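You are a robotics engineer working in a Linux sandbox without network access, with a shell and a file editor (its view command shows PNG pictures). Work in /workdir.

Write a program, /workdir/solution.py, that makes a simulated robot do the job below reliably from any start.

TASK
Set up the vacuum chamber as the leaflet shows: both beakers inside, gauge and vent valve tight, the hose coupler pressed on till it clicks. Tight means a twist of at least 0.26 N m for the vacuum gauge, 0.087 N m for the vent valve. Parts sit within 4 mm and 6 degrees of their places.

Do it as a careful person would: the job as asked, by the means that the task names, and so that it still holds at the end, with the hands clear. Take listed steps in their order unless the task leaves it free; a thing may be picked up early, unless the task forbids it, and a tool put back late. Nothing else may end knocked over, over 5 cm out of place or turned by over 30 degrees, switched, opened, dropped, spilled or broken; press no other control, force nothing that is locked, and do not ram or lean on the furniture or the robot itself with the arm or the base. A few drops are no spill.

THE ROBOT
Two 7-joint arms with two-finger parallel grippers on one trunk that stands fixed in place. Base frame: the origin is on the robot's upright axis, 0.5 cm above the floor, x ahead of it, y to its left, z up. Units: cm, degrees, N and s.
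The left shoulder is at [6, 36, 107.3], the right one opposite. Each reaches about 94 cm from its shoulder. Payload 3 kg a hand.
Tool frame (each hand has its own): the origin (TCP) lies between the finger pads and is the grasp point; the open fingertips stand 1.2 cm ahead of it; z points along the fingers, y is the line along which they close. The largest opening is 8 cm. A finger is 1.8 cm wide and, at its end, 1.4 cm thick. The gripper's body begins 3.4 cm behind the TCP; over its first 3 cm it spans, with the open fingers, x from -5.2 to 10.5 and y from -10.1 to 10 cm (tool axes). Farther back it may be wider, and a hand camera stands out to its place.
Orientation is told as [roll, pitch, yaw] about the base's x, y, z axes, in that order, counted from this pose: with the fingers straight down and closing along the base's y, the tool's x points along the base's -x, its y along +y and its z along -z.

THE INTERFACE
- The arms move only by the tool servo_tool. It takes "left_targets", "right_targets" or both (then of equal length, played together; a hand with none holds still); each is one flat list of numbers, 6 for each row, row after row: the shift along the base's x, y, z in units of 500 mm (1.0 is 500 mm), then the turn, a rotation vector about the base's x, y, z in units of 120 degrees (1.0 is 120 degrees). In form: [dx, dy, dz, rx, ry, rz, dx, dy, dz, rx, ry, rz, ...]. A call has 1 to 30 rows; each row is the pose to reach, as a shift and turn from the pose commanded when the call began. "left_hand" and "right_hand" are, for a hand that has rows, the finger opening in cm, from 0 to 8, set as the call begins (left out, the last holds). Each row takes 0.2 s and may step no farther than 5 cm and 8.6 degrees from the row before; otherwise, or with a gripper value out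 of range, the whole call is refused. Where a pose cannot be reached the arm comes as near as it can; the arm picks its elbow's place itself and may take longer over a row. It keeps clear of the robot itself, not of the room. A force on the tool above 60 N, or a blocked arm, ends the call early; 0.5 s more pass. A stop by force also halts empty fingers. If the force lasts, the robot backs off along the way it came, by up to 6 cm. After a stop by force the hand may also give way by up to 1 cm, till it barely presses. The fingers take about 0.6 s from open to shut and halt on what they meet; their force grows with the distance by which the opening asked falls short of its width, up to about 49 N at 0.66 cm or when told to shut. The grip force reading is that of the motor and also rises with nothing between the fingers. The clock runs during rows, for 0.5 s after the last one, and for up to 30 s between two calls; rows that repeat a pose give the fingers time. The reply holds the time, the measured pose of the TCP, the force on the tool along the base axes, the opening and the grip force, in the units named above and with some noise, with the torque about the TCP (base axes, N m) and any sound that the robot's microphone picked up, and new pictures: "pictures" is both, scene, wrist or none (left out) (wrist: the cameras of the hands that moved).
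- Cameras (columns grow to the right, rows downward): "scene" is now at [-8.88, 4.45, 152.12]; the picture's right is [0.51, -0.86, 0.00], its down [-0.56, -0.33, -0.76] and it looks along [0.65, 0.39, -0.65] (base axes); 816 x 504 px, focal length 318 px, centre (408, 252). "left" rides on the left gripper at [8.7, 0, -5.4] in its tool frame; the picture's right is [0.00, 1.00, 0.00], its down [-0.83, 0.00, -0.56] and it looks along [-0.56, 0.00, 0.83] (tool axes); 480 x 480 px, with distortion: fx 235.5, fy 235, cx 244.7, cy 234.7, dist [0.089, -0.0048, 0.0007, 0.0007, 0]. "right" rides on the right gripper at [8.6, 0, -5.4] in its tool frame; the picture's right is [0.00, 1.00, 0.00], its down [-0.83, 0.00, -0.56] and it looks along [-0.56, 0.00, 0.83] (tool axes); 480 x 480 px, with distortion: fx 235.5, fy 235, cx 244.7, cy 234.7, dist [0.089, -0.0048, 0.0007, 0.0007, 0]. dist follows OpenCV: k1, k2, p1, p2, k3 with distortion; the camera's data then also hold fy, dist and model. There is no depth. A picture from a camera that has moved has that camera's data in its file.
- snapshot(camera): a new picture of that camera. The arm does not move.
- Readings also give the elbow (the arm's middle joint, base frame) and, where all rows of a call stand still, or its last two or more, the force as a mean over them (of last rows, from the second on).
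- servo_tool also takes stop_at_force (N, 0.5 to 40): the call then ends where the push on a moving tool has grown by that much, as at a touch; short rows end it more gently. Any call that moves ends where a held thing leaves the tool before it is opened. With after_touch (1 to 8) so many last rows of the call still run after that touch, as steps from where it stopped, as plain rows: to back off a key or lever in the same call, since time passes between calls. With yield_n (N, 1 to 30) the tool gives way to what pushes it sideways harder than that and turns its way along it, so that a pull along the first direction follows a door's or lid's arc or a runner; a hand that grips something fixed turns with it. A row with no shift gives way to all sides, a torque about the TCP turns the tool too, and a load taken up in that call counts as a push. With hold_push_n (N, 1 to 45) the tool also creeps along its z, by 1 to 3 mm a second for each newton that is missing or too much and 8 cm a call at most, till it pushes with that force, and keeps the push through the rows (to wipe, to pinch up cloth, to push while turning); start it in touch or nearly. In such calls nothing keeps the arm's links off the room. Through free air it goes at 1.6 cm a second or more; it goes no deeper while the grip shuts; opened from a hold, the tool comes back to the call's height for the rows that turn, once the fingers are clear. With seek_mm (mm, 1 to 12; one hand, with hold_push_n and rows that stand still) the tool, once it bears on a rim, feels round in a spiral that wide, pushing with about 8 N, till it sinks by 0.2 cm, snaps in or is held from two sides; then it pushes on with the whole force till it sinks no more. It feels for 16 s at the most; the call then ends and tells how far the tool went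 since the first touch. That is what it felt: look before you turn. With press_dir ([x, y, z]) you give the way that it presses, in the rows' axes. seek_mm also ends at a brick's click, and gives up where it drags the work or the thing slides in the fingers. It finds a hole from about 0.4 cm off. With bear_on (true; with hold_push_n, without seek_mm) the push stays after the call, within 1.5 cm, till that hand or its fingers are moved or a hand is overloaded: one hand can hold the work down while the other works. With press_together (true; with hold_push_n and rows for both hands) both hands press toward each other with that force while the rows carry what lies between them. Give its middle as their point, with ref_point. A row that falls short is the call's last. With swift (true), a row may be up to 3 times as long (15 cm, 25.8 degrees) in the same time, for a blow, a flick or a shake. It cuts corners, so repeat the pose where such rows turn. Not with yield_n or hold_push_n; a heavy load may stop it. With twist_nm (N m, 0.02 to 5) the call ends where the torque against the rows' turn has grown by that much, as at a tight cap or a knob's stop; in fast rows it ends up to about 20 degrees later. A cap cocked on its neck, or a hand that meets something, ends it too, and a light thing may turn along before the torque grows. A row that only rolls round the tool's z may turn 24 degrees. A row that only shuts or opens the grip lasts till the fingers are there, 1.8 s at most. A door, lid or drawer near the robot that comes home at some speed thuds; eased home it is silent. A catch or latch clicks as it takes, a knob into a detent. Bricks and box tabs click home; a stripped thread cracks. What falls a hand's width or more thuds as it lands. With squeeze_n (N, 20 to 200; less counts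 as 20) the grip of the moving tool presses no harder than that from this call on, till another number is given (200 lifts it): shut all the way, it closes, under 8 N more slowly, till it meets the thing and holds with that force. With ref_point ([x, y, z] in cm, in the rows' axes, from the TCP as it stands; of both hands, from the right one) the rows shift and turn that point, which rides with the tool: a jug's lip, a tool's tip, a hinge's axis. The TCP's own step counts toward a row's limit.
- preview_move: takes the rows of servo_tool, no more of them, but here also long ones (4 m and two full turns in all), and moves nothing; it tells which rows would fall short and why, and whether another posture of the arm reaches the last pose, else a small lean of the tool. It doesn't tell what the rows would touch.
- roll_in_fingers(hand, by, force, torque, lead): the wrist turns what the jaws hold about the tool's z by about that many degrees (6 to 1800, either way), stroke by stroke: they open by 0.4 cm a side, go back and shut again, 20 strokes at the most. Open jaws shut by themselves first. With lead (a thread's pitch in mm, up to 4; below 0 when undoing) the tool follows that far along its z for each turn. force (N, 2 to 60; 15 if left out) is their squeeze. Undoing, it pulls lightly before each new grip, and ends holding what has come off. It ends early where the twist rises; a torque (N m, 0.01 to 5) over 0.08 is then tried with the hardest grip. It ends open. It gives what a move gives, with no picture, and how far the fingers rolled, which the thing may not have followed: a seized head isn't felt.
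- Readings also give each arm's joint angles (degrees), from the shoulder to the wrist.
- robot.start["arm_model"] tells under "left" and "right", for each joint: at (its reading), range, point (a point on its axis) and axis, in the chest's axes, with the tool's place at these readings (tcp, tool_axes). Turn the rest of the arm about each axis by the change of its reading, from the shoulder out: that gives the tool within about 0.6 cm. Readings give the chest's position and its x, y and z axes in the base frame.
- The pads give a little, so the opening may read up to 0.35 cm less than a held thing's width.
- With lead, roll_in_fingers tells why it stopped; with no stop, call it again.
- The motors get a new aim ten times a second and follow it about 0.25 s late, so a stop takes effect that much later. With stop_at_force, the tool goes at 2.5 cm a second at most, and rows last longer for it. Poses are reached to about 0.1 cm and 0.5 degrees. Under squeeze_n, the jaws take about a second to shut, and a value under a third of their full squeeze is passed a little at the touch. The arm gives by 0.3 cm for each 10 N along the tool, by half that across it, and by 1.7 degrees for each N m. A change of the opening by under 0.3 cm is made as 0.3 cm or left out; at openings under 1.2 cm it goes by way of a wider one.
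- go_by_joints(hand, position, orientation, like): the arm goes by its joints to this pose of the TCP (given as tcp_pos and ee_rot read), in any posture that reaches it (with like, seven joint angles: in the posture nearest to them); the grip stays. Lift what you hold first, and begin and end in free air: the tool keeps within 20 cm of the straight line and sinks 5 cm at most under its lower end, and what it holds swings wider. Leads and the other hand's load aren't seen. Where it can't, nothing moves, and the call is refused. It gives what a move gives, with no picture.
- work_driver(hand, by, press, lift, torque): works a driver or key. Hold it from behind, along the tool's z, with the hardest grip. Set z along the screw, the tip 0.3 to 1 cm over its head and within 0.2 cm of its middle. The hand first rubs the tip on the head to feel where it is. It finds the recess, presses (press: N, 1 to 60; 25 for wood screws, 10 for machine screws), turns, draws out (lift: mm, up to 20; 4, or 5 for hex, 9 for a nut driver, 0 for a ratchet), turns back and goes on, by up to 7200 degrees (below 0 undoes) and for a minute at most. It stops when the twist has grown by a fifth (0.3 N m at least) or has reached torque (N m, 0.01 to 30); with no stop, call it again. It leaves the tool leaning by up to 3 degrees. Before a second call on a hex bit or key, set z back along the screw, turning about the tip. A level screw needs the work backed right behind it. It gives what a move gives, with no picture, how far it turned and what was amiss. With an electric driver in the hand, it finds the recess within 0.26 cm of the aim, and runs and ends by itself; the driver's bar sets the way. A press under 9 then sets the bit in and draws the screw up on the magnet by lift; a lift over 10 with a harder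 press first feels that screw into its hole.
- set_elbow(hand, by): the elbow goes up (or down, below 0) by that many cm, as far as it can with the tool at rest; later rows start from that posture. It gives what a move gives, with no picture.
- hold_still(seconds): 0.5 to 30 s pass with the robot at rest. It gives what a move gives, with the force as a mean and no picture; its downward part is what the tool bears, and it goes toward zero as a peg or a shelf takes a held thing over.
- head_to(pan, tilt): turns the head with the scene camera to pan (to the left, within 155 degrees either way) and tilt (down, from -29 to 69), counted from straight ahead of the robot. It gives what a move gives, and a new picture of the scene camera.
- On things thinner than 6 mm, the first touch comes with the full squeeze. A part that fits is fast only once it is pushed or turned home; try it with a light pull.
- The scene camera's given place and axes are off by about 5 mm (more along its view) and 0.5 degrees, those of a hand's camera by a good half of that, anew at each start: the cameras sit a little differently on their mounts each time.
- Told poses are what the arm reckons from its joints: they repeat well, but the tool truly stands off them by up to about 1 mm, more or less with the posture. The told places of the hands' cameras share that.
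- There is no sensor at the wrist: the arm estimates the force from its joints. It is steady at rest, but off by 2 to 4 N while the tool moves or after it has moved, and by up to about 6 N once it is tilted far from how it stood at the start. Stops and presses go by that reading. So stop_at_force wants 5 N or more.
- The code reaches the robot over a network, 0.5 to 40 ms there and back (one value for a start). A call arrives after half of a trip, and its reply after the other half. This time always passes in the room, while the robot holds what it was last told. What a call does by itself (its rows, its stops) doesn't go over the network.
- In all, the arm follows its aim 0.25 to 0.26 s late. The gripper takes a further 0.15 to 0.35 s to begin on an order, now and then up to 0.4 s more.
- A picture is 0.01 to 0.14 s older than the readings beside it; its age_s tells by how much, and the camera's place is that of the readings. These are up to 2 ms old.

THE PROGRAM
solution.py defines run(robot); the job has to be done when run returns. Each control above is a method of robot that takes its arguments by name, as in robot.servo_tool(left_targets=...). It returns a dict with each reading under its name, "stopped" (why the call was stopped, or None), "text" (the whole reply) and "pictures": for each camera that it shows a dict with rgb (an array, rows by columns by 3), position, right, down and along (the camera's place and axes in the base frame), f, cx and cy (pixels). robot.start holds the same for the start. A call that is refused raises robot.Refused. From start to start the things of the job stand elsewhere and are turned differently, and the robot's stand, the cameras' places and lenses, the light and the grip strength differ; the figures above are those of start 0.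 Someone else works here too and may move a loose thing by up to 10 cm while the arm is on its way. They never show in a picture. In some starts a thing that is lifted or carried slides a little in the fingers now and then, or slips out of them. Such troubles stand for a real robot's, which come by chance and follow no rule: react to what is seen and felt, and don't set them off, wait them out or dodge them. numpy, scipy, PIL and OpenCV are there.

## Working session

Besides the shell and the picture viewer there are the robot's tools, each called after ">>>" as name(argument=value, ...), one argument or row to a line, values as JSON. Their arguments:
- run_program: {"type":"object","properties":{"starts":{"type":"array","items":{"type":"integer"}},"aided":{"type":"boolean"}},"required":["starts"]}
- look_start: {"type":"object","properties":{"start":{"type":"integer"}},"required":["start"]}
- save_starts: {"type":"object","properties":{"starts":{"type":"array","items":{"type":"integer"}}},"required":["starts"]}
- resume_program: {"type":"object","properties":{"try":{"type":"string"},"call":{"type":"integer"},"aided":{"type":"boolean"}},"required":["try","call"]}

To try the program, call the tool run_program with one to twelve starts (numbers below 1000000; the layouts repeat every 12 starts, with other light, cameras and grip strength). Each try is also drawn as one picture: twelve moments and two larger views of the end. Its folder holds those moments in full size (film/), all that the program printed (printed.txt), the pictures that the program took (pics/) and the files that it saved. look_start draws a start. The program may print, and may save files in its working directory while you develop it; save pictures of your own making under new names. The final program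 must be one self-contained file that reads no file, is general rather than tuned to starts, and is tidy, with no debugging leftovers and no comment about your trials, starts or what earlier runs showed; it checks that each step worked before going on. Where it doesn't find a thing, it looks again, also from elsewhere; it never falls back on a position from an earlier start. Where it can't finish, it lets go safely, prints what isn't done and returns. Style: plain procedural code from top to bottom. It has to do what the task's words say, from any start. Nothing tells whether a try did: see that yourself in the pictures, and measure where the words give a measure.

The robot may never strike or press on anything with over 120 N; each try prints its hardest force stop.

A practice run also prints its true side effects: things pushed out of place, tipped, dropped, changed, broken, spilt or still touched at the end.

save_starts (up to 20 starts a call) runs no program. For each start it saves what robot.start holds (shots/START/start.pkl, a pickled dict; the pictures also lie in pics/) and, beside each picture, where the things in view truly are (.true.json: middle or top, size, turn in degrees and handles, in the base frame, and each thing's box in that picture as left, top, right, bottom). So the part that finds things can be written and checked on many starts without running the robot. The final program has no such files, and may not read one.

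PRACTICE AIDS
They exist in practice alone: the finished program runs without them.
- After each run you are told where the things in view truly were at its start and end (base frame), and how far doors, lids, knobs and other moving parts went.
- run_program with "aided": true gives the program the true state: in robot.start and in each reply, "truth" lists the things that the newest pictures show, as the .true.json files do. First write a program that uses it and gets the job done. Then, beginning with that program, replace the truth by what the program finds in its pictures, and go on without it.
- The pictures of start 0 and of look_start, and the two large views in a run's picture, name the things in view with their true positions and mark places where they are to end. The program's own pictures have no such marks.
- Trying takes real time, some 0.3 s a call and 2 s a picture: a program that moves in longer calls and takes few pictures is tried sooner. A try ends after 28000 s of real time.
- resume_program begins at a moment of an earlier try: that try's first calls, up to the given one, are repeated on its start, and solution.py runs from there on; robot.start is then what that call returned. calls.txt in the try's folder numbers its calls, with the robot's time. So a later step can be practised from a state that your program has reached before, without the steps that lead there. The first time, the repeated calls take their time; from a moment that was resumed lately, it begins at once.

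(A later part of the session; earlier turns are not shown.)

```bash
cd /workdir/dev; cat sol/g_steps.py
```

```text
# ---------------------------------------------------------------- taking and setting down

FEELING = ((0, 0), (1, 0), (-1, 0), (0, 1), (0, -1), (2, 0), (-2, 0), (1, 1), (-1, -1), (1, -1), (-1, 1))


def take(plan, views):
    """Closes the fingers on a part, after a last look from just above it."""
    hand, name, parts = plan['hand'], plan['name'], world['parts']
    before = dict(parts[name])
    p, R = plan['grasp']
    use(hand)
    travel(hand, at_height(p, max(p[2] + 4, body(before)[:, 2].max() + 3)), R, plan['opening'])
    view, trial = picture(hand), dict(before)
    fit([trial], [view], TOUCH_UP, (10, 6, 4, 2))
    if trial['match'] < 0.33 or length(middle(trial) - middle(before)) > 0.5:
        raise Setback(f'the {name} has moved')
    refit(name, views + [view], TOUCH_UP)
    p, R = compose(pose_of(parts[name]), relative(pose_of(before), plan['grasp']))
    if correct(hand, at_height(p, max(p[2], plan['grasp'][0][2] - 0.05)), R, step=0.4, stop_at_force=10):
        raise Setback(f'the fingers met something beside the {name}')
    grip(hand, name, plan['width'])
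    world['load'] = name, relative(measured(hand), pose_of(parts[name]))


def grip(hand, name, width):
    stay(hand, 8, opening=0, squeeze_n=SQUEEZE.get(name.split()[-1], 200))
    if not max(width - 0.55, 0.1) < reading(hand, 'finger_gap') < width + 0.3:
        stay(hand, 4, opening=width + 1)
        raise Setback(f'the fingers did not close on the {name}')


def let_go(hand):
    world['load'] = None
    stay(hand, 5, opening=min(reading(hand, 'finger_gap') + 1.1, 8))
    shift(hand, 4 * Z, step=1.0)


def tool_for(p, R):
    """The tool's pose that gives the held part this pose."""
    return compose((p, R), relative(world['load'][1], (0 * Z, LEVEL)))


def touch_down(hand, p, R):
    """Lowers the held part over a place till it is borne. Gives how high it then stands over that place."""
    part = world['parts'][world['load'][0]]
    correct(hand, *tool_for(at_height(p, part['p'][2]), R), step=0.5)
    if part['p'][2] - p[2] < 2.5 or not shift(hand, (p[2] + 2 - part['p'][2]) * Z, step=0.5, stop_at_force=9):
        shift(hand, (p[2] - 0.9 - part['p'][2]) * Z, step=0.15, stop_at_force=7)
    if part['p'][2] - p[2] < 0.9:
        move(hand, at_height(world['aim'][hand][0], measured(hand)[0][2] - 0.25), step=0.2)
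    return part['p'][2] - p[2]


def insert(hand, p, R, tolerance, feel):
    """Lowers the held part into its seat, feeling around where it lands too high. Tells whether it is down."""
    across = unit(at_height(world['aim'][hand][1][:, 1], 0))
    places, heights = [p + feel * (a * np.cross(Z, across) + b * across) for a, b in FEELING], []
    for place in places:
        heights.append(touch_down(hand, place, R))
        if heights[-1] < tolerance:
            return True
        shift(hand, 1.2 * Z, step=0.5)
    return min(heights) < tolerance + 0.12 and touch_down(hand, places[np.argmin(heights)], R) < tolerance + 0.15


def carry(plan, base=None):
    """Carries the held part over its goal. Gives the goal, measured anew where it belongs to a base."""
    hand, name, parts = plan['hand'], plan['name'], world['parts']
    p, R = plan['goal']
    from_pot = at_height(middle(parts[name]) - parts['pot']['p'], 0)
    if name == 'lid' and 17 < length(from_pot) < 19.8:
        shift(hand, (19.8 - length(from_pot)) * unit(from_pot) + 2 * Z, step=0.5)
    shift(hand, 2 * Z, step=0.5)
    below = obstacles(name)
    below = below[apart(below, p) < footprint(parts[name]) + 1.5]
    hover = (max(below[:, 2].max(initial=0) - p[2], 0.5) + 2) * Z
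    if base:
        offset, (tool_p, tool_R) = relative(pose_of(parts[base]), (p, R)), plan['release']
        views = [look_from(hand, tool_p + beside(hand, tool_p, tool_R) + hover + 4 * Z, tool_R)]
        measure_load(views[0])
        if not refit(base, views):
            views = locate(base, hand)
        p = compose(pose_of(parts[base]), offset)[0]
    travel(hand, *tool_for(p + hover, R))
    view = picture(hand)
    measure_load(view)
    if base:
        if not refit(base, views + [view], TOUCH_UP):
            locate(base, hand)
            travel(hand, *tool_for(compose(pose_of(parts[base]), offset)[0] + hover, R))
        p = compose(pose_of(parts[base]), offset)[0]
    correct(hand, *tool_for(p + hover, R), step=0.5, turn=4)
    return p, R


def plan_rest(name, ways, away_from=None):
    """Plans to rest a part on a free place of the table from where it can be brought to its seat.

    A valve that stands on its knob is let go so far tipped that it falls on its side.
    """
    part = world['parts'][name]
    rests = [TIPPING_OVER] * bool(part['R'][2, 2] < -0.7) + SHAPES[part['kind']]['rests']
    for rest in rests if ways else []:
        plans = transfers(name, ways, resting_goals(part, rest, ways[0]['hand'], placing_hands(name), away_from))
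        if plans:
            return plans
    return []


def set_down(plan):
    hand, name = plan['hand'], plan['name']
    if touch_down(hand, *carry(plan)) > 2:
        world['blocked'].append(middle(world['parts'][name]))
        raise Setback(f'the {name} met something on the table')
    let_go(hand)
    world['parts'][name]['p'], world['parts'][name]['R'] = plan['goal']


def put_aside(name, views, away_from=None):
    """Moves a part to a free place of the table. Tells whether there was a way."""
    world['awkward'].append(dict(world['parts'][name]))
    plan = first_in_reach(plan_rest(name, picks(world['parts'][name]), away_from))
    if plan:
        take(plan, views)
        set_down(plan)
    return bool(plan)


def recover():
    """After a setback: sets down what the hand still holds, and raises the hand."""
    hand = world['hand']
    for _ in range(4):
        try:
            if world['load'] and world['load'][0] != 'pot':
                name, part = world['load'][0], world['parts'][world['load'][0]]
                ways = [dict(hand=hand, grasp=measured(hand), width=float(reading(hand, 'finger_gap')), cost=0)]
                as_it_is = part['R'], (part['p'][2] - body(part)[:, 2].min()) / world['scale']
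                plans = plan_rest(name, ways) or transfers(name, ways, resting_goals(part, as_it_is, hand, HANDS))
                if plans:
                    travel(hand, *tool_for(plans[0]['goal'][0] + 3 * Z, plans[0]['goal'][1]))
                shift(hand, (world['table'] - 1.5 - body(part)[:, 2].min()) * Z, step=0.3, stop_at_force=8)
            let_go(hand)
            return
        except Setback:
            continue


def attempts(step, *arguments, tries=10):
    """Repeats a step till it tells that its work is done."""
    reason = 'it did not come right'
    for _ in range(tries):
        try:
            if step(*arguments):
                return
        except Setback as setback:
            reason = str(setback)
            print('Trying again:', reason)
            recover()
    raise Unfinished(reason)


# ---------------------------------------------------------------- the steps of the job

JOB = ('carrier', 'first beaker', 'second beaker', 'gasket', 'lid', 'gauge', 'valve', 'coupler')
TIGHT = {'gauge': 0.26, 'valve': 0.087}
# For each kind of part: what it goes on, the places there, how high it may stand over them, the step of feeling.
SEATS = {
    'carrier': ('pot', [POT_FLOOR * Z], 0.4, 0.25),
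    'beaker': ('carrier', [SOCKET_FLOOR * Z + side * SOCKET * X for side in (-1, 1)], 0.45, 0.2),
    'gasket': ('pot', [(POT_RIM - GASKET_SKIRT) * Z], 0.3, 0.18),
    'lid': ('gasket', [GASKET_SKIRT * Z], 0.3, 0.2),
    'gauge': ('lid', [(BAR_TOP - 0.55) * Z], 0.18, 0.12),
    'valve': ('lid', [(BAR_TOP - 0.65) * Z - PORT_SPACING * X], 0.18, 0.12),
    'coupler': ('lid', [NIPPLE_FOOT * Z + PORT_SPACING * X], 0.6, 0.14),
}
# For these steps: the hands that have to reach the pot, and the pot_cost that is easy and that is bearable.
POT_REACH = {'carrier': (['left'], 7, 14), 'beaker': (['left'], 4, 5), 'gasket': (HANDS, 2, 6)}


def free_seats(name):
    parts, kind = world['parts'], world['parts'][name]['kind']
    base, offsets = SEATS[kind][:2]
    seats = [parts[base]['p'] + world['scale'] * parts[base]['R'] @ offset for offset in offsets]
    twins = [parts[other]['p'] for other in world['installed'] if parts[other]['kind'] == kind and other != name]
    return [seat for seat in seats if all(apart(seat, twin) > 3 for twin in twins)]


def seat_goals(name):
    """The lid's bar goes in line with the beakers, its nipple to the right; the coupler's barb faces the pump."""
    parts, kind = world['parts'], world['parts'][name]['kind']
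    if kind == 'carrier':
        spins = [(-90, 0), (90, 0)]
    elif kind == 'lid':
        spins = [(wrap(bearing(parts['first beaker']['p'] - parts['second beaker']['p']) + 90, 180) - 90, 0)]
    elif kind == 'coupler':
        spins = [(world['barb'] - 90 + turn, abs(turn + 20) / 60) for turn in range(-75, 31, 15)]
    else:
        spins = [(spin, 0) for spin in ALL_ROUND]
    return [(seat, rot(spin * Z), cost) for seat in free_seats(name) for spin, cost in spins]


def plans_to_seat(name):
    return transfers(name, [pick for pick in picks(world['parts'][name]) if pick['good']], seat_goals(name))


def seated(name):
    part = world['parts'][name]
    sideways, above = min((apart(part['p'], seat), part['p'][2] - seat[2]) for seat in free_seats(name))
    if name == 'coupler':
        return world['clicked'] and sideways < 0.8
    lean = 10 if name in TIGHT else 5 if part['kind'] == 'beaker' else 2
    leeway = 0.35 if name in ('lid', *TIGHT) else 0.5
    return sideways < leeway and -0.8 < above < 0.35 and angle_between(part['R'][:, 2], Z) < lean


def placing_hands(name):
    """The hands that are best placed to set the part into its seat."""
    points, lean = obstacles(name), 45 * (name in TIGHT)
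    p = free_seats(name)[0] + UPRIGHT_GRIPS[world['parts'][name]['kind']][0] * Z
    costs = {hand: min(spot_cost(hand, p, tool_axes(yaw, lean), 4, points) for yaw in ALL_ROUND) for hand in HANDS}
    return [hand for hand in HANDS if costs[hand] <= min(costs.values()) + 1]


def loose_parts():
    return [name for name in JOB[:-1] if name not in world['installed']]


def slide_pot():
    """Draws the pot by its rim over the table, with what stands in it."""
    parts, riders = world['parts'], world['installed']
    views = locate('pot')
    check_neighbours('pot', views)
    ways, goals = picks(parts['pot']), pot_goals()
    for pick in ways if goals else []:
        lever = np.cross(pick['grasp'][0] - parts['pot']['p'], unit(goals[0][0] - parts['pot']['p']))[2]
        pick['cost'] += abs(lever) / 2
    plan = first_in_reach(transfers('pot', ways, goals))
    if not plan:
        raise Setback('there is no way to slide the pot')
    take(plan, views)
    start = parts['pot']['p']
    try:
        if shift(plan['hand'], at_height(plan['goal'][0] - start, 0.1), step=0.5, stop_at_force=30):
            raise Setback('the pot met something')
    finally:
        parts['pot']['p'], parts['pot']['R'] = at_height(parts['pot']['p'], start[2]), LEVEL
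        for name in riders:
            parts[name]['p'] = parts[name]['p'] + parts['pot']['p'] - start
    let_go(plan['hand'])
    measure_stack(plan['hand'])


def push_pot(name):
    """Pushes the pot by its wall, with all that is on it, away from a part that lies too close to be taken."""
    parts, stack, ways = world['parts'], ['pot'] + world['installed'], []
    start, points = parts['pot']['p'], obstacles()
    for yaw in bearing(start - middle(parts[name])) + np.arange(-75, 76, 15):
        p, goal = start + 7.5 * Z - 10.4 * heading(yaw), start + 7 * heading(yaw)
        if min(inside_table(goal), apart(obstacles(*stack), goal).min()) > 11:
            for hand, R in [(hand, R) for hand in HANDS for R in (tool_axes(yaw, 55), tool_axes(yaw + 180, -62))]:
                cost = spot_cost(hand, p, R, 5, points) + posture_cost(hand, p + goal - start, R) + pot_cost(goal)
                ways.append((cost - apart(goal, middle(parts[name])), hand, p, R, heading(yaw)))
    if not any(np.isfinite(way[0]) for way in ways):
        raise Setback(f'the {name} lies too close to the pot')
    _, hand, p, R, ahead = min(ways, key=lambda way: way[0])
    use(hand)
    travel(hand, p - 3 * ahead, R, 5)
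    move(hand, p + 7.7 * ahead, step=0.5, stop_at_force=30)
    for other in stack:
        parts[other]['p'] = parts[other]['p'] + max((measured(hand)[0] - p) @ ahead - 0.7, 0) * ahead
    shift(hand, -4 * ahead, step=1.0)
    measure_stack(hand)


def measure_stack(hand):
    """Finds the pot, and what is installed in it, again after it has moved and turned."""
    parts = world['parts']
    bases = {name: SEATS[parts[name]['kind']][0] for name in world['installed']}
    poses = {name: relative(pose_of(parts[base]), pose_of(parts[name])) for name, base in bases.items()}
    edge = 'gasket' if 'gasket' in bases else 'pot'
    R, views = parts[edge]['R'], locate(edge, hand)
    parts[edge]['R'], parts['pot']['p'] = R, at_height(parts[edge]['p'], parts['pot']['p'][2])
    for name, base in bases.items():
        parts[name]['p'], parts[name]['R'] = compose(pose_of(parts[base]), poses[name])
        refit(name, views)


def pot_near(hands, easy, bearable):
    """Tells whether the pot is within the hands' reach. If not, slides it nearer or clears its way."""
    parts = world['parts']

    def attainable(*left_out):
        goals = pot_goals(*left_out)
        return goals[0][0] if goals else parts['pot']['p']

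    now, best = pot_cost(parts['pot']['p'], hands), pot_cost(attainable(), hands)
    if now <= easy or now <= min(bearable, best + 2):
        return True
    name = min(loose_parts(), key=lambda name: pot_cost(attainable(name), hands) + footprint(parts[name]) / 4)
    if best > bearable and pot_cost(attainable(name), hands) < best - 1:
        way = (attainable(name) * 2 + parts['pot']['p']) / 3
        if put_aside(name, locate(name), way):
            return False
    if best < now - 2:
        slide_pot()
    return best >= now - 2


def make_room(name):
    """Moves the neighbour aside that most keeps the fingers from a part."""
    part = world['parts'][name]
    freed = {other: len(picks(part, other)) for other in loose_parts()}
    if 9 < apart(middle(part), world['parts']['pot']['p']) < 16:
        freed['pot'] = len(picks(part, 'pot', *world['installed']))
    other = max(freed, key=freed.get, default=None)
    if not other or freed[other] <= len(picks(part)):
        raise Setback(f'there is no way to take the {name}')
    if other == 'pot':
        push_pot(name)
    elif not put_aside(other, locate(other), part['p']):
        raise Setback(f'the {other} is in the way of the {name}')


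def press_home(hand):
    """Pushes the coupler straight down, ever harder, till it clicks."""
    free = reading(hand, 'ft_force') * (1, 1, 0)
    for _ in range(24):
        force = reading(hand, 'ft_force')
        if world['clicked'] or force[2] > 51:
            break
        shift(hand, 0.008 * (force - free) * (1, 1, 0) - (0.4 if force[2] < 35 else 0.15) * Z, step=0.15)
    move(hand, *measured(hand), step=0.4)


def place_part(name):
    """One round of bringing a part to its place. Tells whether it is there."""
    parts, kind = world['parts'], world['parts'][name]['kind']
    base, _, tolerance, feel = SEATS[kind]
    if kind == 'lid' and not on_pot(name) and not seated('gasket'):
        world['installed'].pop()
        attempts(place_part, 'gasket')
        world['installed'].append('gasket')
    if kind in POT_REACH and not on_pot(name) and not pot_near(*POT_REACH[kind]):
        return False
    likely = plans_to_seat(name) or picks(parts[name])
    views = locate(name, likely[0]['hand'] if likely else None)
    if seated(name):
        return True
    check_neighbours(name, views)
    plan = first_in_reach(plans_to_seat(name))
    if not plan or (kind == 'lid' and not seated('gasket')):
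        if not put_aside(name, views):
            make_room(name)
        return False
    take(plan, views)
    hand, goal = plan['hand'], carry(plan, base)
    if kind == 'lid' and not seated('gasket'):
        raise Setback('the gasket has left its seat')
    if not insert(hand, *goal, tolerance, feel):
        raise Setback(f'the {name} did not go into its place')
    if kind == 'coupler':
        press_home(hand)
    let_go(hand)
    views = locate(name, hand)
    if kind != 'gasket':
        refit(base, views, ANY_POSE if kind == 'lid' else ON_SUPPORT)
    return seated(name)


def twist_tight(hand, needed):
    """Turns on in small steps. Tells whether the twist, read against the relaxed wrist, is well over what is needed."""
    p = world['aim'][hand][0]
    for _ in range(5):
        move(hand, p, rot(-2 * Z) @ measured(hand)[1], turn=1.1)
        loaded = reading(hand, 'ft_torque')[2]
        move(hand, p, measured(hand)[1])
        twist = loaded - reading(hand, 'ft_torque')[2]
        if not needed + 0.1 < twist < needed + 0.28:
            break
    return twist > needed + 0.1


def bear_down(hand, p, depth):
    """Aims that far under p and eases the push to the side that comes with it."""
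    before = reading(hand, 'ft_force')
    move(hand, at_height(world['aim'][hand][0], p[2] - depth), measured(hand)[1], step=0.3)
    if depth > 0.5:
        shift(hand, 0.012 * at_height(reading(hand, 'ft_force') - before, 0))


def turn_fitting(hand, name, p, yaw, end):
    """One stroke with the fitting in the fingers. Gives the yaw that was reached and whether the fitting is tight.

    Near the thread's end the stroke is slow, and the gauge is borne down on so that the lid does not turn along.
    """
    slow = world['turned'][name] + yaw - end > 950
    for _ in range(12):
        bear_down(hand, p, 1.0 if slow and name == 'gauge' else 0.12)
        pace, before = 1.5 if slow else 5, reading(hand, 'ft_torque')[2]
        goal = tool_axes(max(end, yaw - min(101, 28 * pace)))
        stopped, tight = move(hand, world['aim'][hand][0], goal, turn=pace, twist_nm=0.35), False
        if stopped or reading(hand, 'ft_torque')[2] - before > 0.3:
            bear_down(hand, p, 1.0 if name == 'gauge' else 0.6)
            slow, tight = True, twist_tight(hand, TIGHT[name])
        yaw += wrap(bearing(-measured(hand)[1][:, 0]) - yaw)
        if tight or yaw < end + 2:
            break
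    return yaw, tight


def screw_in(name):
    """Screws the fitting that stands in its port tight, stroke by stroke. Tells whether it is."""
    parts = world['parts']
    hand = nearer_hand(parts[name]['p'])
    refit('lid', locate(name, hand))
    if not seated(name):
        return False
    part = parts[name]
    height, width = world['scale'] * np.array(UPRIGHT_GRIPS[name][:2])
    p = at_height(free_seats(name)[0], part['p'][2] + height)
    centre = middle_yaw(hand, p)
    if name == 'gauge':
        end, opening = centre - 90, 6.4
    else:
        end, opening = centre - 50 + wrap(bearing(parts['lid']['R'][:, 0]) - centre, 180), width + 0.8
    for count in range(10 if name == 'gauge' else 17):
        start = end + (20 + (bearing(part['R'][:, 0]) - end - 20) % 180 if name == 'gauge' else 100)
        if count:
            move(hand, p, tool_axes(start))
        else:
            travel(hand, p + 4 * Z, tool_axes(start), opening)
            if move(hand, p, step=0.4, stop_at_force=10):
                raise Setback(f'the fingers met something beside the {name}')
        grip(hand, name, width)
        if count == 0 or name == 'gauge':
            p = at_height((p + measured(hand)[0]) / 2, p[2])
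        yaw, tight = turn_fitting(hand, name, p, start, end)
        world['turned'][name] += start - yaw
        p = p - (start - yaw) / 360 * 0.11 * Z
        part.update(p=p - height * Z, R=rot(yaw * Z))
        move(hand, p, measured(hand)[1], step=0.3)
        stay(hand, 5, opening=opening)
        if tight:
            break
    shift(hand, 4 * Z, step=1.0)
    refit('lid', locate(name, hand))
    return tight and seated(name)


def fit_fitting(name):
    """One round of setting a fitting into its port and screwing it tight. Tells whether it is."""
    if apart(world['parts'][name]['p'], free_seats(name)[0]) > 1.5:
        world['turned'][name] = 0
    return (world['turned'][name] or place_part(name)) and screw_in(name)


def run(robot):
    world.update(robot=robot, reply=robot.start, parts={}, installed=[], turned={}, clicked=False, load=None,
                 hand='left', table=74.0, scale=1.0, grey={}, mount={hand: np.zeros(6) for hand in HANDS},
                 hose=[], blocked=[], awkward=[])
    world['aim'] = {hand: measured(hand) for hand in HANDS}
    try:
        explore()
        world['barb'] = bearing(world['parts']['coupler']['R'][:, 1])
        for name in JOB:
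            attempts(fit_fitting if name in TIGHT else place_part, name)
            world['installed'].append(name)
        print('The chamber is set up.')
    except (Unfinished, Setback) as trouble:
        print(f'Stopped: {trouble}. Not done:', ', '.join(name for name in JOB if name not in world['installed']))
        recover()
    for hand in HANDS:
        try:
            park(hand)
        except Setback as trouble:
            print(f'The {hand} hand is not back at its side: {trouble}.')
```

```bash
cd /workdir/dev; cat sol/b_shapes.py sol/d_arms.py
```

```text
# ---------------------------------------------------------------- shapes of the parts
# A part's frame has its origin at the foot and z along its axis. An outline is a tuple of arrays with
# a row for each edge point: place, direction of the edge, direction into the part, the colour that
# grows in that direction, and whether the eye can see the point.

LIGHT = np.array([0.58, 0.58, 0.58])
RED = np.array([0.82, -0.41, -0.41])
GREEN = np.array([-0.5, 0.8, -0.3])
BLUE = np.array([-0.6, -0.17, 0.78])
BRASS = np.array([0.7, 0.1, -0.7])
BLACK = np.array([0.2, -0.75, -0.6])
ANY = np.zeros(3)
ABOUT_Y = np.array([Z, X, Y]).T

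POT_RIM, POT_FLOOR, SOCKET, SOCKET_FLOOR = 10.5, 0.5, 4.6, 0.5
GASKET_SKIRT, LID_TOP, BAR_TOP, PORT_SPACING, NIPPLE_FOOT = 1.0, 1.6, 3.8, 6.0, 4.2


def join(*outlines):
    return tuple(np.concatenate(column) for column in zip(*outlines))


def only(outline, keep):
    return outline[:4] + (outline[4] & keep,)


def line(a, b, inward, colour, count, seen=True):
    a, b = np.asarray(a, float), np.asarray(b, float)
    ones = np.ones((count, 1))
    points = a + (np.arange(count)[:, None] + 0.5) / count * (b - a)
    return points, ones * (b - a) / length(b - a), ones * inward, ones * colour, np.full(count, bool(seen))


def ring(centre, radius, colour, count, frame=LEVEL):
    out = circle(np.zeros(3), 1, count, frame)
    return (centre + radius * out, np.cross(frame[:, 2], out), -out, np.tile(colour, (count, 1)),
            np.ones(count, bool))


def facing(outline, eye):
    """For each point of a ring, how much its outer wall is turned to the eye."""
    sight = eye - outline[0]
    return -np.sum(outline[2] * sight, 1) / length(sight)


def half(outline, eye, near):
    """The near (1) or far (-1) half of a ring."""
    return only(outline, near * facing(outline, eye) > 0.08)


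def rim(centre, radius, end, colour, count, eye, frame=LEVEL):
    """The silhouette of a cylinder's upper (1) or lower (-1) end."""
    edge = ring(centre, radius, colour, count, frame)
    wall, face = facing(edge, eye), end * (eye - centre) @ frame[:, 2]
    return edge[0], edge[1], edge[2] - end * frame[:, 2], edge[3], (wall * face < 0) & (np.abs(wall) > 0.08)


def flanks(a, radius_a, b, radius_b, colour, count, eye):
    """The two straight sides of a cone's silhouette."""
    a, b = np.asarray(a, float), np.asarray(b, float)
    axis = (b - a) / length(b - a)
    height = (eye - a) @ axis
    toward = eye - a - height * axis
    cos = (radius_a + (radius_b - radius_a) * height / length(b - a)) / length(toward)
    seen, cos, toward = abs(cos) < 0.9, np.clip(cos, -0.9, 0.9), toward / length(toward)
    outs = [cos * toward + side * np.sqrt(1 - cos ** 2) * np.cross(axis, toward) for side in (-1, 1)]
    return join(*[line(a + radius_a * out, b + radius_b * out, -out, colour, count, seen) for out in outs])


def behind(outline, eye, centre, radius, top):
    """Which points an upright pillar hides."""
    points, sight = outline[0], eye - outline[0]
    exit_at = np.clip((top - points[:, 2]) / np.maximum(sight[:, 2], 1e-6), 0, 1)
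    nearest = np.sum((centre - points)[:, :2] * sight[:, :2], 1) / np.maximum(length(sight[:, :2]) ** 2, 1e-6)
    return apart(points + np.clip(nearest, 0, exit_at)[:, None] * sight, centre) < radius


def pot_outline(eye):
    return join(ring(POT_RIM * Z, 8.6, LIGHT, 48), ring(POT_RIM * Z, 8.25, -LIGHT, 48),
                flanks(Z, 8.55, 9 * Z, 8.55, ANY, 8, eye))


def carrier_outline(eye):
    plate = join(rim(0.45 * Z, 7.95, 1, LIGHT, 40, eye), rim(0 * Z, 7.95, -1, LIGHT, 40, eye),
                 *[ring(side * SOCKET * X + 1.6 * Z, radius, colour, 24)
                   for side in (-1, 1) for radius, colour in ((2.22, -LIGHT), (2.63, LIGHT))])
    return join(only(plate, ~behind(plate, eye, 0 * Z, 1.2, 9)), ring(9 * Z, 0.9, ANY, 12),
                flanks(7.4 * Z, 0.9, 8.8 * Z, 0.9, ANY, 3, eye), flanks(3 * Z, 0.7, 6.5 * Z, 0.7, ANY, 4, eye))


def beaker_outline(eye):
    return join(rim(8 * Z, 2.66, 1, LIGHT, 28, eye), rim(0 * Z, 1.93, -1, ANY, 20, eye),
                only(half(ring(8 * Z, 2.43, -LIGHT, 28), eye, 1), eye[2] > 9),
                flanks(0.5 * Z, 2.09, 7.5 * Z, 2.58, ANY, 10, eye),
                only(half(ring(4.45 * Z, 2.33, -BLUE, 20), eye, 1), eye[2] > 6))


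def gasket_outline(eye):
    return join(rim(1.6 * Z, 9.24, 1, RED, 48, eye), rim(0 * Z, 9.24, -1, RED, 48, eye),
                half(ring(1.6 * Z, 7.8, -RED, 48), eye, 1), half(ring(1.15 * Z, 7.8, -RED, 48), eye, -1))


def lid_outline(eye):
    top, nipple = BAR_TOP * Z, PORT_SPACING * X
    bar = join(*[line(top + s * 1.2 * Y - 7.5 * X, top + s * 1.2 * Y + 7.5 * X, -s * Y, LIGHT, 20) for s in (-1, 1)],
               *[line(top + s * 7.5 * X - 1.2 * Y, top + s * 7.5 * X + 1.2 * Y, -s * X, LIGHT, 5) for s in (-1, 1)],
               ring(top, 0.7, -LIGHT, 14), ring(top - nipple, 0.52, -LIGHT, 14))
    return join(only(bar, ~behind(bar, eye, nipple, 0.95, 6.1)), rim(nipple + 6 * Z, 0.44, 1, BRASS, 10, eye),
                flanks(nipple + 4.6 * Z, 0.5, nipple + 5.8 * Z, 0.5, BRASS, 4, eye),
                rim(LID_TOP * Z, 9.6, 1, ANY, 24, eye), rim(0.6 * Z, 9.6, -1, ANY, 24, eye))


def holder_outline(eye):
    edges = []
    for axis, reach, along, count in ((Y, 2.4, 8.2 * X, 16), (X, 8.2, 2.4 * Y, 10)):
        for out in (axis, -axis):
            centre = reach * out + 2 * Z * (eye @ out < reach)
            edges.append(line(centre - along, centre + along, -out, BRASS, count))
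    return join(*edges)


def coupler_outline(eye):
    barb = flanks(3.07 * Z + 1.2 * Y, 0.42, 3.07 * Z + 2.1 * Y, 0.42, BRASS, 4, eye)
    top_glints = 75 < angle_between(eye - 4 * Z, Z) < 90
    return join(only(rim(4 * Z, 1.0, 1, BLUE, 20, eye), not top_glints), half(ring(2.15 * Z, 1.05, BLUE, 20), eye, 1),
                flanks(2.3 * Z, 1.03, 3.8 * Z, 1.03, BLUE, 5, eye), flanks(0.2 * Z, 1.02, 1.9 * Z, 1.02, ANY, 5, eye),
                rim(0.03 * Z, 1.0, -1, ANY, 14, eye), only(barb, ~behind(barb, eye, 0 * Z, 1.1, 4)))


def stem_outline(thread, hexagon, eye):
    return join(rim(0.09 * Z, thread - 0.08, -1, BRASS, 14, eye),
                flanks(0.2 * Z, thread, 0.8 * Z, thread, BRASS, 3, eye),
                flanks(1.1 * Z, hexagon, 2.2 * Z, hexagon, BRASS, 4, eye))


def gauge_outline(eye):
    centre = 4.8 * Z
    case = join(*[rim(centre + s * 1.08 * Y, 2.47, s, BLACK, 36, eye, ABOUT_Y) for s in (-1, 1)],
                flanks(centre - 1.1 * Y, 2.47, centre + 1.1 * Y, 2.47, BLACK, 4, eye))
    return join(only(case, (np.abs(case[0][:, 0]) > 1.2) | (case[0][:, 2] > 4.8)),
                only(stem_outline(0.6, 0.87, eye), angle_between(eye, Z) > 45))


def valve_outline(eye):
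    slant = angle_between(eye, Z)
    return join(rim(3.25 * Z, 1.46, -1, GREEN, 24, eye), rim(4.77 * Z, 1.38, 1, GREEN, 24, eye),
                flanks(3.4 * Z, 1.5, 4.5 * Z, 1.5, GREEN, 5, eye), only(stem_outline(0.39, 0.74, eye), slant > 35),
                only(flanks(2.6 * Z, 0.36, 3.0 * Z, 0.36, BRASS, 2, eye), 60 < slant < 110))


def steps(start, stop, spacing=1.2):
    return np.linspace(start, stop, int(np.ceil(abs(stop - start) / spacing)) + 1)


def drum(radius, low, high, bore=0.0, centre=0 * Z, frame=LEVEL):
    """Points on the wall and the upper end of a cylinder."""
    rings = [(radius, z) for z in steps(low, high)] + [(r, high) for r in steps(bore, radius)[:-1]]
    return np.concatenate([circle(centre + z * frame[:, 2], r, int(5.3 * r) + 4, frame) for r, z in rings])


def block(half_length, half_width, top):
    return np.array([(x, y, z) for x in steps(-half_length, half_length) for y in steps(-half_width, half_width)
                     for z in (top - 1.2, top)])


def stroke(a, b):
    return np.linspace(a, b, 16)


def lying(height, rise=0.0, roll=0.0):
    """A rest with the part's axis along x and, before it is rolled, its y upward."""
    return rot(-rise * Y) @ rot(roll * X) @ np.array([Y, Z, X]).T, height


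STANDING, ON_HOLDER, TIPPING_OVER = (LEVEL, 0.0), (LEVEL, 2.0), lying(2.9, -18)

# Middle and spread of each colour as log lightness, warmth and greenness against the grey of the fingers.
COLOURS = {
    'white': ((0.15, 0.04, 0.0), (0.4, 0.13, 0.06)),
    'steel': ((-0.9, 0.0, 0.0), (0.8, 0.1, 0.05)),
    'black': ((-1.1, 0.0, -0.02), (0.55, 0.1, 0.05)),
    'red': ((-0.65, 1.1, -0.3), (0.6, 0.5, 0.28)),
    'green': ((-0.85, -0.12, 0.6), (0.7, 0.4, 0.22)),
    'sky': ((-0.7, -0.64, 0.11), (0.7, 0.17, 0.11)),
    'cobalt': ((-0.6, -1.0, -0.08), (0.6, 0.3, 0.14)),
    'brass': ((-0.5, 1.0, 0.27), (0.7, 0.42, 0.14)),
    'wood': ((-0.2, 0.8, 0.08), (0.5, 0.38, 0.2)),
}

# outline: see above; body: points of the surface that hide what is behind them; clear: further points of the surface;
# rests: how the part can sit on the table, as (R, height of its origin); spins: turns about its axis to try in a fit;
# paint: patches of one colour, as (points, radius around them, colour).
SHAPES = {
    'gasket': dict(outline=gasket_outline, rests=[STANDING], body=[drum(9.3, 0, 1.6, 7.8)],
                   paint=[(circle(1.5 * Z, 8.55, 60), 0.6, 'red')]),
    'carrier': dict(outline=carrier_outline, rests=[STANDING],
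                    body=[drum(7.95, 0, 0.45), drum(0.9, 1, 9),
                          *[drum(2.6, 1.6, 1.6, 2.6, side * SOCKET * X) for side in (-1, 1)]],
                    paint=[([0.5 * Z], 7.7, 'white')], spins=(0, -20, 20, -40, 40, -60, 60, -80, 80)),
    'pot': dict(outline=pot_outline, rests=[STANDING], body=[drum(8.5, 0, POT_RIM, 8.5)],
                paint=[(circle(POT_RIM * Z, 8.42, 160), 0.25, 'white'), ([POT_RIM * Z], 8.3, 'steel')]),
    'holder': dict(outline=holder_outline, rests=[STANDING], body=[block(8.2, 2.4, 2)],
                   clear=[drum(0.45, 2, 3.6, 0, side * 6.7 * X) for side in (-1, 1)],
                   paint=[(stroke(2 * Z - 6 * X, 2 * Z + 6 * X), 2.2, 'wood')]),
    'lid': dict(outline=lid_outline, rests=[STANDING],
                body=[block(7.1, 0.7, BAR_TOP - 0.4), drum(0.5, 4, 6, 0, PORT_SPACING * X)],
                clear=[drum(9.6, 0, LID_TOP), block(7.5, 1.2, BAR_TOP)],
                paint=[(stroke(BAR_TOP * Z - 6.4 * X, BAR_TOP * Z + 4 * X), 1.1, 'white'),
                       ([PORT_SPACING * X + 4.6 * Z], 0.6, 'brass')], spins=(0, -8, 8, -16, 16)),
    'beaker': dict(outline=beaker_outline, rests=[STANDING, lying(2.0, 4.4)],
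                   body=[drum(2.2, 0, 3.5, 2.2), drum(2.6, 4.5, 8, 2.6)],
                   paint=[([1.2 * Z], 1.8, 'sky'), (circle(7.5 * Z, 2.3, 30), 0.4, 'white')]),
    'coupler': dict(outline=coupler_outline, rests=[STANDING, lying(1.05, 0, 90), lying(1.05, 0, -90)],
                    body=[drum(1.05, 0, 4), drum(0.45, 1, 4, 0, 3.07 * Z, ABOUT_Y)],
                    paint=[([3.3 * Z], 0.9, 'cobalt'), ([3.07 * Z + 1.7 * Y], 0.45, 'brass')]),
    'gauge': dict(outline=gauge_outline,
                  rests=[lying(1.1), lying(1.1, 0, 180), lying(0.55, 24, 90), lying(0.55, 24, -90)],
                  body=[drum(0.8, 0, 2.3), *[drum(2.5, -s * 1.1, s * 1.1, 0, 4.8 * Z, ABOUT_Y) for s in (-1, 1)]],
                  paint=[([4.8 * Z + 0.8 * Y], 2.4, 'black'), ([4.8 * Z - 1.1 * Y], 2.0, 'white'),
                         (stroke(0.5 * Z, 1.7 * Z), 0.6, 'brass')]),
    'valve': dict(outline=valve_outline, rests=[lying(1.5), lying(0.42, 18), lying(4.8, -90)],
                  body=[drum(0.7, 0, 3), drum(1.5, 3.2, 4.8)],
                  paint=[([4 * Z], 1.1, 'green'), (stroke(0.6 * Z, 2 * Z), 0.55, 'brass')]),
}


def pose_of(part):
    return part['p'], part['R']


def body(part, see_through=True):
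    shape = SHAPES[part['kind']]
    points = np.concatenate(shape['body'] + (shape.get('clear', []) if see_through else []))
    return part['p'] + world['scale'] * points @ part['R'].T


def middle(part):
    return body(part, see_through=False).mean(0)


# ---------------------------------------------------------------- moving the arms

DOWN = np.diag([-1.0, 1.0, -1.0])
SHOULDER = {hand: np.array([6, 36 * SIDE[hand], 107.3]) for hand in HANDS}
CAMERA, CAMERA_AXIS = np.array([8.7, 0, -5.4]), np.array([-0.56, 0, 0.83])
YAW_RANGE = 152


def tool_axes(yaw, lean=0.0):
    """The camera looks toward `yaw`; the fingers lean the same way by `lean` and close level."""
    return rot(lean * heading(yaw - 90)) @ rot(yaw * Z) @ DOWN


def middle_yaw(hand, p):
    """The yaw at which the last joint is in the middle of its range."""
    return bearing(p - SHOULDER[hand]) - 45 * SIDE[hand]


def swing_and_yaw(hand, p, R):
    swing = angle_between(R[:, 2], -Z) * heading(bearing(R[:, 2]) - 90)
    centre = middle_yaw(hand, p)
    return swing, centre + wrap(bearing(-(rot(-swing) @ R)[:, 0]) - centre)


def between(hand, start, end, step=4.5, turn=7.5):
    """The poses of a straight move that turns the way the last joint allows."""
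    (swing0, yaw0), (swing1, yaw1) = swing_and_yaw(hand, *start), swing_and_yaw(hand, *end)
    way, swing, yaw = end[0] - start[0], swing1 - swing0, yaw1 - yaw0
    count = int(max(length(way) / step, (length(swing) + abs(yaw)) / turn)) + 1
    shares = np.arange(1, count + 1) / count
    return [(start[0] + t * way, rot(swing0 + t * swing) @ tool_axes(yaw0 + t * yaw)) for t in shares]


def reading(hand, name):
    return np.array(world['reply'][f'{hand}_{name}'], float)


def measured(hand):
    turn = Rotation.from_euler('xyz', reading(hand, 'ee_rot'), degrees=True)
    return reading(hand, 'tcp_pos'), turn.as_matrix() @ DOWN


def rows_for(hand, poses):
    """The rows for servo_tool; their turn runs on smoothly past half a circle."""
    (p0, R0), rows, turn = world['aim'][hand], [], 0 * Z
    for p, R in poses:
        short = rotvec(R @ R0.T)
        turn = min(short, short - 360 * unit(short), key=lambda vector, last=turn: length(vector - last))
        rows += [*(p - p0) / 50, *turn / 120]
    return [float(value) for value in rows]


def play(hand, poses, opening=None, **options):
    """One call of servo_tool. Tells whether a touch or twist that was asked for ended it."""
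    start = world['aim'][hand]
    if opening is not None:
        options[hand + '_hand'] = float(opening)
    reply = world['reply'] = world['robot'].servo_tool(**{hand + '_targets': rows_for(hand, poses)}, **options)
    stopped, (p, R) = reply['stopped'] or '', measured(hand)
    fell_short = 'out of reach' in reply['text']
    if 'lies on the row' in stopped:
        way = unit(poses[-1][0] - start[0])
        world['aim'][hand] = start[0] + (p - start[0]) @ way * way, poses[-1][1]
    else:
        world['aim'][hand] = (p, R) if stopped or fell_short else poses[-1]
    if world['load']:
        name, hold = world['load']
        world['parts'][name]['p'], world['parts'][name]['R'] = compose((p, R), hold)
        world['clicked'] |= name == 'coupler' and any(sound in reply['text'] for sound in ('snap', 'click'))
        if 'left the tool' in stopped or (name != 'pot' and reading(hand, 'finger_gap') < 0.4):
            world['load'] = None
            world['parts'][name]['p'][2] -= body(world['parts'][name])[:, 2].min() - world['table']
            raise Setback(f'the {name} slipped out of the fingers')
    if stopped and 'asked' not in stopped:
        raise Setback(stopped)
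    if fell_short and not stopped and (length(p - poses[-1][0]) > 1.5 or length(rotvec(R @ poses[-1][1].T)) > 5):
        raise Setback('a pose was out of reach')
    return bool(stopped)


def move(hand, p, R=None, step=4.5, turn=7.5, **options):
    poses = between(hand, world['aim'][hand], (p, world['aim'][hand][1] if R is None else R), step, turn)
    count = min(30, int(150 / turn))
    return any(play(hand, poses[i:i + count], **options) for i in range(0, len(poses), count))


def shift(hand, by, **options):
    return move(hand, world['aim'][hand][0] + by, **options)


def stay(hand, rows=2, **options):
    play(hand, [world['aim'][hand]] * rows, **options)


def correct(hand, p, R, **options):
    """Shifts the aim so that the tool, sagging as it does now, comes to a nearby pose."""
    (aim_p, aim_R), (now_p, now_R) = world['aim'][hand], measured(hand)
    return move(hand, aim_p + p - now_p, R @ now_R.T @ aim_R, **options)


def picture(hand):
    stay(hand, pictures='wrist')
    return make_view(world['reply']['pictures'][hand], hand, *measured(hand), float(reading(hand, 'finger_gap')))


def hand_boxes(gap):
    """Fingers, palm, camera and wrist as boxes in the tool frame: their low and high corners."""
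    sections = (0.9, 1.45, -1, 1.2), (1.1, 2.0, -2.2, -1), (1.2, 2.6, -3.4, -2.2)
    fingers = [[(-width, side * gap / 2, back), (width, side * (gap / 2 + thickness), front)]
               for side in (-1, 1) for width, thickness, back, front in sections]
    boxes = np.array(fingers + [[(-3, -10.2, -10), (3, 10.2, -3.4)], [(0, -2.6, -9), (10.5, 2.6, -3.6)],
                                [(-5.2, -5.2, -24), (5.2, 5.2, -5)]])
    return boxes.min(1), boxes.max(1)


def hand_corners(gap=8.0):
    low, high = hand_boxes(gap)
    return np.concatenate([np.where([i & 1, i & 2, i & 4], high, low) for i in range(8)])


def obstacles(*left_out):
    """Points of everything on the table but the named parts."""
    points = [body(part) for name, part in world['parts'].items() if name not in left_out]
    hose = [] if 'coupler' in left_out else world['hose']
    return np.vstack([np.empty((0, 3)), *points, *hose, *world['blocked']])


def clear_height(p, R, load, berth=np.inf):
    """How high the tool has to be for the hand and its load to clear what is within `berth` of them.

    Loose parts get a wider berth, since someone may have moved them.
    """
    points, held = np.vstack([hand_corners(), circle(-15 * Z, 6, 8)]), (load or ())[:1]
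    if load:
        name, hold = load
        points = np.vstack([points, body(dict(world['parts'][name], p=hold[0], R=hold[1]))[::3]])
    points, ground = points @ R.T, world['table'] + (0.5 if load else 12)
    for left_out, wider in (((), 0), (('pot', 'holder', 'coupler', *world['installed']), 8)):
        others = obstacles(*held, *left_out)[::2]
        beyond = np.maximum(apart(p + points[:, None], others) - berth - wider, 0)
        ground = np.maximum(ground, (others[:, 2] - 2 * beyond).max(1, initial=0))
    return (ground + 3 - points[:, 2]).max()


def route(hand, start, end, load=None):
    """The corners of a way from over `start` to over `end`. load: a part's name and its pose in the tool's frame.

    The empty hand passes over everything. A load is raised only as far as the things along its way ask.
    """
    poses = [start] + between(hand, start, end, 3.5 if load else 100, 15)
    heights = [max(clear_height(p, R, load, 4 if load else np.inf), min(start[0][2], end[0][2])) for p, R in poses]
    if not load:
        poses, heights = [start, end], [max(heights)] * 2
    return [(at_height(p, max(height, start[0][2] - apart(p, start[0]), end[0][2] - apart(p, end[0]))), R)
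            for (p, R), height in zip(poses, heights)]


def travel(hand, p, R, opening=None):
    corners = route(hand, world['aim'][hand], (p, R), world['load'])
    poses = between(hand, world['aim'][hand], corners[0], 2.5) + corners[:1]
    for start, end in zip(corners, corners[1:]):
        poses += between(hand, start, end, 3.5 if world['load'] else 4.5)
    for i in range(0, len(poses), 20):
        play(hand, poses[i:i + 20], opening)
    if corners[-1][0][2] - p[2] > 0.05 and move(hand, p, R, step=1.0, stop_at_force=15):
        raise Setback('the hand met something on its way down')


def twisted(hand):
    return np.abs(reading(hand, 'joint angles')[[2, 4]]).max() > 50


def park(hand):
    """Takes the hand to its side of the robot, with the arm in its plain posture."""
    p = SHOULDER[hand] + (34, 12 * SIDE[hand], 4)
    if apart(world['aim'][hand][0], p) < 1:
        return
    travel(hand, p, tool_axes(0))
    if twisted(hand):
        plain = [-19 * SIDE[hand], -25, 0, 143, 0, 60, -19 * SIDE[hand]]
        try:
            world['reply'] = world['robot'].go_by_joints(hand=hand, position=list(p), orientation=[0, 0, 0], like=plain)
        except world['robot'].Refused:
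            return
        world['aim'][hand] = measured(hand)


def use(hand):
    """Gives the table to one hand."""
    park(HANDS[1 - HANDS.index(hand)])
    world['hand'] = hand
    if abs(reading(hand, 'joint angles')[2]) > 70:
        park(hand)
```

```bash
cd /workdir/dev; cat sol/f_look.py; cat t11.py
```

```text
# ---------------------------------------------------------------- looking

LARGE = ('gasket', 'carrier', 'pot', 'holder', 'lid')
SMALL = ('first beaker', 'second beaker', 'coupler', 'gauge', 'valve')
FOUND = 0.45
# For the left hand, mirrored for the right: x, y from the middle of its half, distance, yaw, lean.
SURVEY = ((70, 26, 42, 20, -18), (72, 0, 34, 0, 15), (66, -4, 30, 75, -5), (70, 4, 42, 0, -18),
          (66, -4, 30, -85, -5), (68, -2, 32, -160, -30), (70, -18, 42, -20, -18))


def look_along(hand, target, distance, yaw, lean):
    """A picture with the target in its middle; from nearer the shoulder where the arm needs that."""
    R = tool_axes(yaw, lean)
    p = target - R @ (CAMERA + distance * CAMERA_AXIS)
    return look_from(hand, p, R)


def look_from(hand, p, R):
    p = at_height(p, max(p[2], clear_height(p, R, world['load'])))
    nearer = p - np.arange(50)[:, None] * heading(bearing(p - SHOULDER[hand]))
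    p = next((q for q in nearer if wrist_of(hand, q, R)[1] <= 70), nearer[-1])
    travel(hand, p, R, None if world['load'] else 8)
    return picture(hand)


def survey(aside=0.0):
    """Pictures of the whole table from both hands."""
    views = []
    for hand in HANDS:
        use(hand)
        for x, y, distance, yaw, lean in SURVEY:
            target = np.array([x + aside / 2, 7 + SIDE[hand] * (25 + y + aside), world['table']])
            views.append(look_along(hand, target, distance, SIDE[hand] * yaw, lean))
    return views


def rests_of(name):
    """How the named part can sit at present."""
    if name in world['installed']:
        return [(LEVEL, (world['parts'][name]['p'][2] - world['table']) / world['scale'])]
    return SHAPES[name.split()[-1]]['rests'] + [ON_HOLDER] * (name == 'coupler')


def explore():
    """Finds all parts and the table, and calibrates the hand cameras on them."""
    parts, views = world['parts'], []
    for aside in (0, 7, -7):
        views += survey(aside)
        for hand in HANDS:
            world['grey'][hand] = np.median([finger_grey(view) for view in views if view['hand'] == hand], (0, 1))
        for names, slack in ((LARGE[:2], ANY_HEIGHT), (LARGE[2:], NEAR_SUPPORT), (SMALL, NEAR_SUPPORT)):
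            for name in names:
                found = parts.get(name) or find(name, views, TABLE_AREA, rests_of(name), slack)
                parts.update({name: found} if found else {})
            if parts:
                fit(list(parts.values()), views, ANY_HEIGHT, calibrate=True)
                world['table'] = np.median([parts[name]['p'][2] for name in LARGE if name in parts] or world['table'])
        for name in list(parts):
            parts[name] = find(name, views, TABLE_AREA, rests_of(name))
            if not parts[name] or parts[name]['match'] < FOUND:
                del parts[name]
        missing = [name for name in LARGE + SMALL if name not in parts]
        if not missing:
            map_table(views)
            trace_hose(views)
            return
    raise Unfinished('not found: ' + ', '.join(missing))


def look_at(hand, part, higher=0.0):
    """Two pictures of a part from above. What the hand holds stays level and is kept to one side."""
    p = at_height(middle(part), body(part)[:, 2].max() + 9 + footprint(part) + higher)
    if world['load']:
        R = world['aim'][hand][1]
        return [look_from(hand, p + beside(hand, p, R) + step * X, R) for step in (-4, 4)]
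    use(hand)
    out, now = bearing(p - SHOULDER[hand]), swing_and_yaw(hand, *world['aim'][hand])[1]
    turn = 55 if apart(p, SHOULDER[hand]) < 82 else 30
    yaws = sorted((out - turn, out + turn), key=lambda yaw: abs(yaw - now))
    return [look_from(hand, p, tool_axes(yaw, -higher)) for yaw in yaws]


def beside(hand, p, R):
    """The step to the side that takes the held part out of the camera's view of what is under it."""
    side = R[:, 1] if R[:, 1] @ (SHOULDER[hand] - p) > 0 else -R[:, 1]
    return (2 + 1.1 * footprint(world['parts'][world['load'][0]])) * unit(at_height(side, 0))


def refit(name, views, slack=ON_SUPPORT):
    """Measures a part that should be about where it was. Tells whether it is."""
    trial = best_fit(world['parts'][name], views, slack)
    if trial['match'] > FOUND:
        world['parts'][name] = trial
    return trial['match'] > FOUND


def around(p, radius):
    return np.array([p[:2] - radius, p[:2] + radius])


def search(name, views, area, least=FOUND + 0.05):
    """Seeks a part in the pictures, a loose one also on top of others. What is installed moves with the pot."""
    parts, stack = world['parts'], ['pot'] + world['installed']
    found = find(name, views, area, rests_of(name))
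    if name not in stack:
        lid_top = (parts['lid']['p'][2] - world['table']) / world['scale'] + LID_TOP
        raised = [(R, height + rise) for R, height in rests_of(name) for rise in (0.5, 2.3, lid_top)]
        perched = find(name, views, area, raised, ANY_POSE)
        if perched and perched['match'] > max(found['match'] if found else 0, least) + 0.08:
            found = perched
    if not found or found['match'] < least:
        return False
    moved = at_height(found['p'] - parts[name]['p'], 0)
    for other in stack if name in stack else []:
        parts[other]['p'] = parts[other]['p'] + moved
    parts[name] = found
    return True


def on_pot(name):
    return name != 'pot' and apart(middle(world['parts'][name]), world['parts']['pot']['p']) < 9


def locate(name, hand=None):
    """Measures a part from close by; where it has gone, seeks it nearby and then all over the table."""
    parts = world['parts']
    hand = hand or nearer_hand(parts[name]['p'])
    for _ in range(4):
        views = look_at(hand, parts[name])
        if refit(name, views, ANY_POSE if on_pot(name) else ON_SUPPORT):
            if parts[name]['match'] < 0.75 and not on_pot(name):
                search(name, views, around(middle(parts[name]), 9), parts[name]['match'] + 0.06)
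            return views
        near = around(middle(parts[name]), 20)
        if not (search(name, views, near) or search(name, views + look_at(hand, parts[name], 16), near)):
            if world['load']:
                raise Setback(f'the {name} is not where it was')
            if not (search(name, survey(), TABLE_AREA) or search(name, survey(7), TABLE_AREA, FOUND)):
                break
        if not world['load'] and apart(parts[name]['p'], SHOULDER[hand]) > 85:
            hand = nearer_hand(parts[name]['p'])
    raise Unfinished(f'the {name} was not found')


def check_neighbours(name, views):
    """Notices loose parts beside the named one that no longer stand where they did."""
    parts = world['parts']
    covered = world['installed'] + ['pot'] * ('gasket' in world['installed'])
    for other in sorted(set(parts) - {name, *covered}):
        centre = middle(parts[other])
        if apart(centre, middle(parts[name])) < 16 + footprint(parts[other]) and len(best_views(views, centre)) > 1:
            if best_fit(parts[other], views, ON_SUPPORT)['match'] < FOUND:
                search(other, views, around(centre, 13), FOUND + 0.15)


def measure_load(view):
    """Finds whether the part has slid or tipped in the fingers. The larger a change, the clearer it has to show."""
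    name, tool = world['load'][0], (view['p'], view['R'])
    part, best, best_merit = world['parts'][name], None, -1
    guesses = [(0, 0 * Z, FIRM, 0)] + [(0, swing * Z, SWUNG, 0.01) for swing in (-3, 0, 3) if name == 'gasket']
    guesses += [(drop, 0 * Z, SLID, 0.03) for drop in (0, 0.5, 1, 1.6)]
    guesses += [(drop, pitch * Y, TIPPED, 0.1) for drop in (0, 0.6, 1.3) for pitch in (0, -8, 8, -20, 20)]
    for drop, turned, slack, doubt in guesses:
        if best_merit < 0.9 - doubt:
            turn = rot(tool[1] @ turned)
            trial = dict(part, p=tool[0] + turn @ (part['p'] - tool[0]) - drop * Z, R=turn @ part['R'])
            fit([trial], [view], slack, (12, 8, 5, 3, 2) if doubt else (4, 3, 2), tool)
            p, R = relative(tool, compose(pose_of(trial), relative(pose_of(part), tool)))
            merit = trial['match'] - doubt - 0.08 * length(p) - 0.004 * length(rotvec(R))
            if merit > best_merit:
                best, best_merit = trial, merit
    if best['match'] < 0.3:
        raise Setback(f'the {name} does not sit in the fingers as it should')
    world['parts'][name], view['held'][name] = best, dict(best)
    world['load'] = name, relative(tool, pose_of(best))


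# random landings: can the planner always finish?
exec(open('t9.py').read().split("if __name__")[0])
import multiprocessing as mp
def use(h): pass
def travel(h,p,R,o=None): world['aim'][h]=(p,R)
def move(h,p,**k): world['aim'][h]=(p,world['aim'][h][1]); out.append('PUSH')
def measured(h): return world['aim'][h]
def measure_stack(h): pass
def shift(h,by,**k):
    if 'stop_at_force' in k: land(); out[-1]='SLIDE'
def set_down(p):
    out[-1]='ASIDE '+out[-1]; land(); q=world['parts'][p['name']]
    if -0.5<q['R'][2,2]<-0.1: q['R']=rot(bearing(q['R'][:,2])*Z)@lying(1.5)[0]; q['p']=at_height(q['p'],world['table']+1.5)
def job(s):
    rng=np.random.default_rng(s+int(sys.argv[2])); res=[]
    world.clear(); world.update(copy.deepcopy(W[s])); world.update(installed=[],clicked=False,awkward=[],blocked=[],load=None,aim={}); world['barb'] = bearing(world['parts']['coupler']['R'][:, 1])
    for name in JOB:
        if name in SMALL:
            keep=copy.deepcopy(world)
            for k in range(int(sys.argv[1])):
                part=world['parts'][name]; rests=SHAPES[part['kind']]['rests']; tree=cKDTree(obstacles(name)[:,:2]); p0=part['p']
                for _ in range(200):
                    i=rng.integers(len(rests)); c=p0+rng.uniform(0,.8)*(world['parts']['pot']['p']-p0)+rng.normal(0,7,3)
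                    part['R']=rot(rng.uniform(0,360)*Z)@rests[i][0]; part['p']=at_height(c,world['table']+rests[i][1])
                    if name=='coupler' and abs(wrap(bearing(part['R'][:,1])-world['barb']))>60: continue
                    if tree.query(body(part)[:,:2])[0].min()>0.7 and inside_table(middle(part))>2 and not on_pot(name) and middle(part)[0]<92: break
                m=middle(part); d=apart(m,world['parts']['pot']['p']); a=int(bearing(part['R'][:,2])); out.clear()
                try: attempts(place_part,name); ok=True
                except Unfinished as e: ok=False; out.append('FAIL %s'%e)
                res.append((s,name,i,m,d,a,ok,list(out)))
                world.clear(); world.update(copy.deepcopy(keep))
        attempts(place_part,name); world['installed'].append(name)
    return res
_p=print
def print(*a): pass
with mp.Pool(mp.cpu_count()) as P: R=sum(P.map(job,list(W),1),[])
for s,name,i,m,d,a,ok,o in R:
    if not ok or len(o)>3: _p(s%12,name,'rest',i,m[:2],'d%.0f a%d'%(d,a),' | '.join(o if len(o)<6 else o[:3]+['..']+o[-2:]))
for n in SMALL: _p(n,np.mean([r[6] for r in R if r[1]==n]),np.bincount([len(r[7]) for r in R if r[1]==n]))
```

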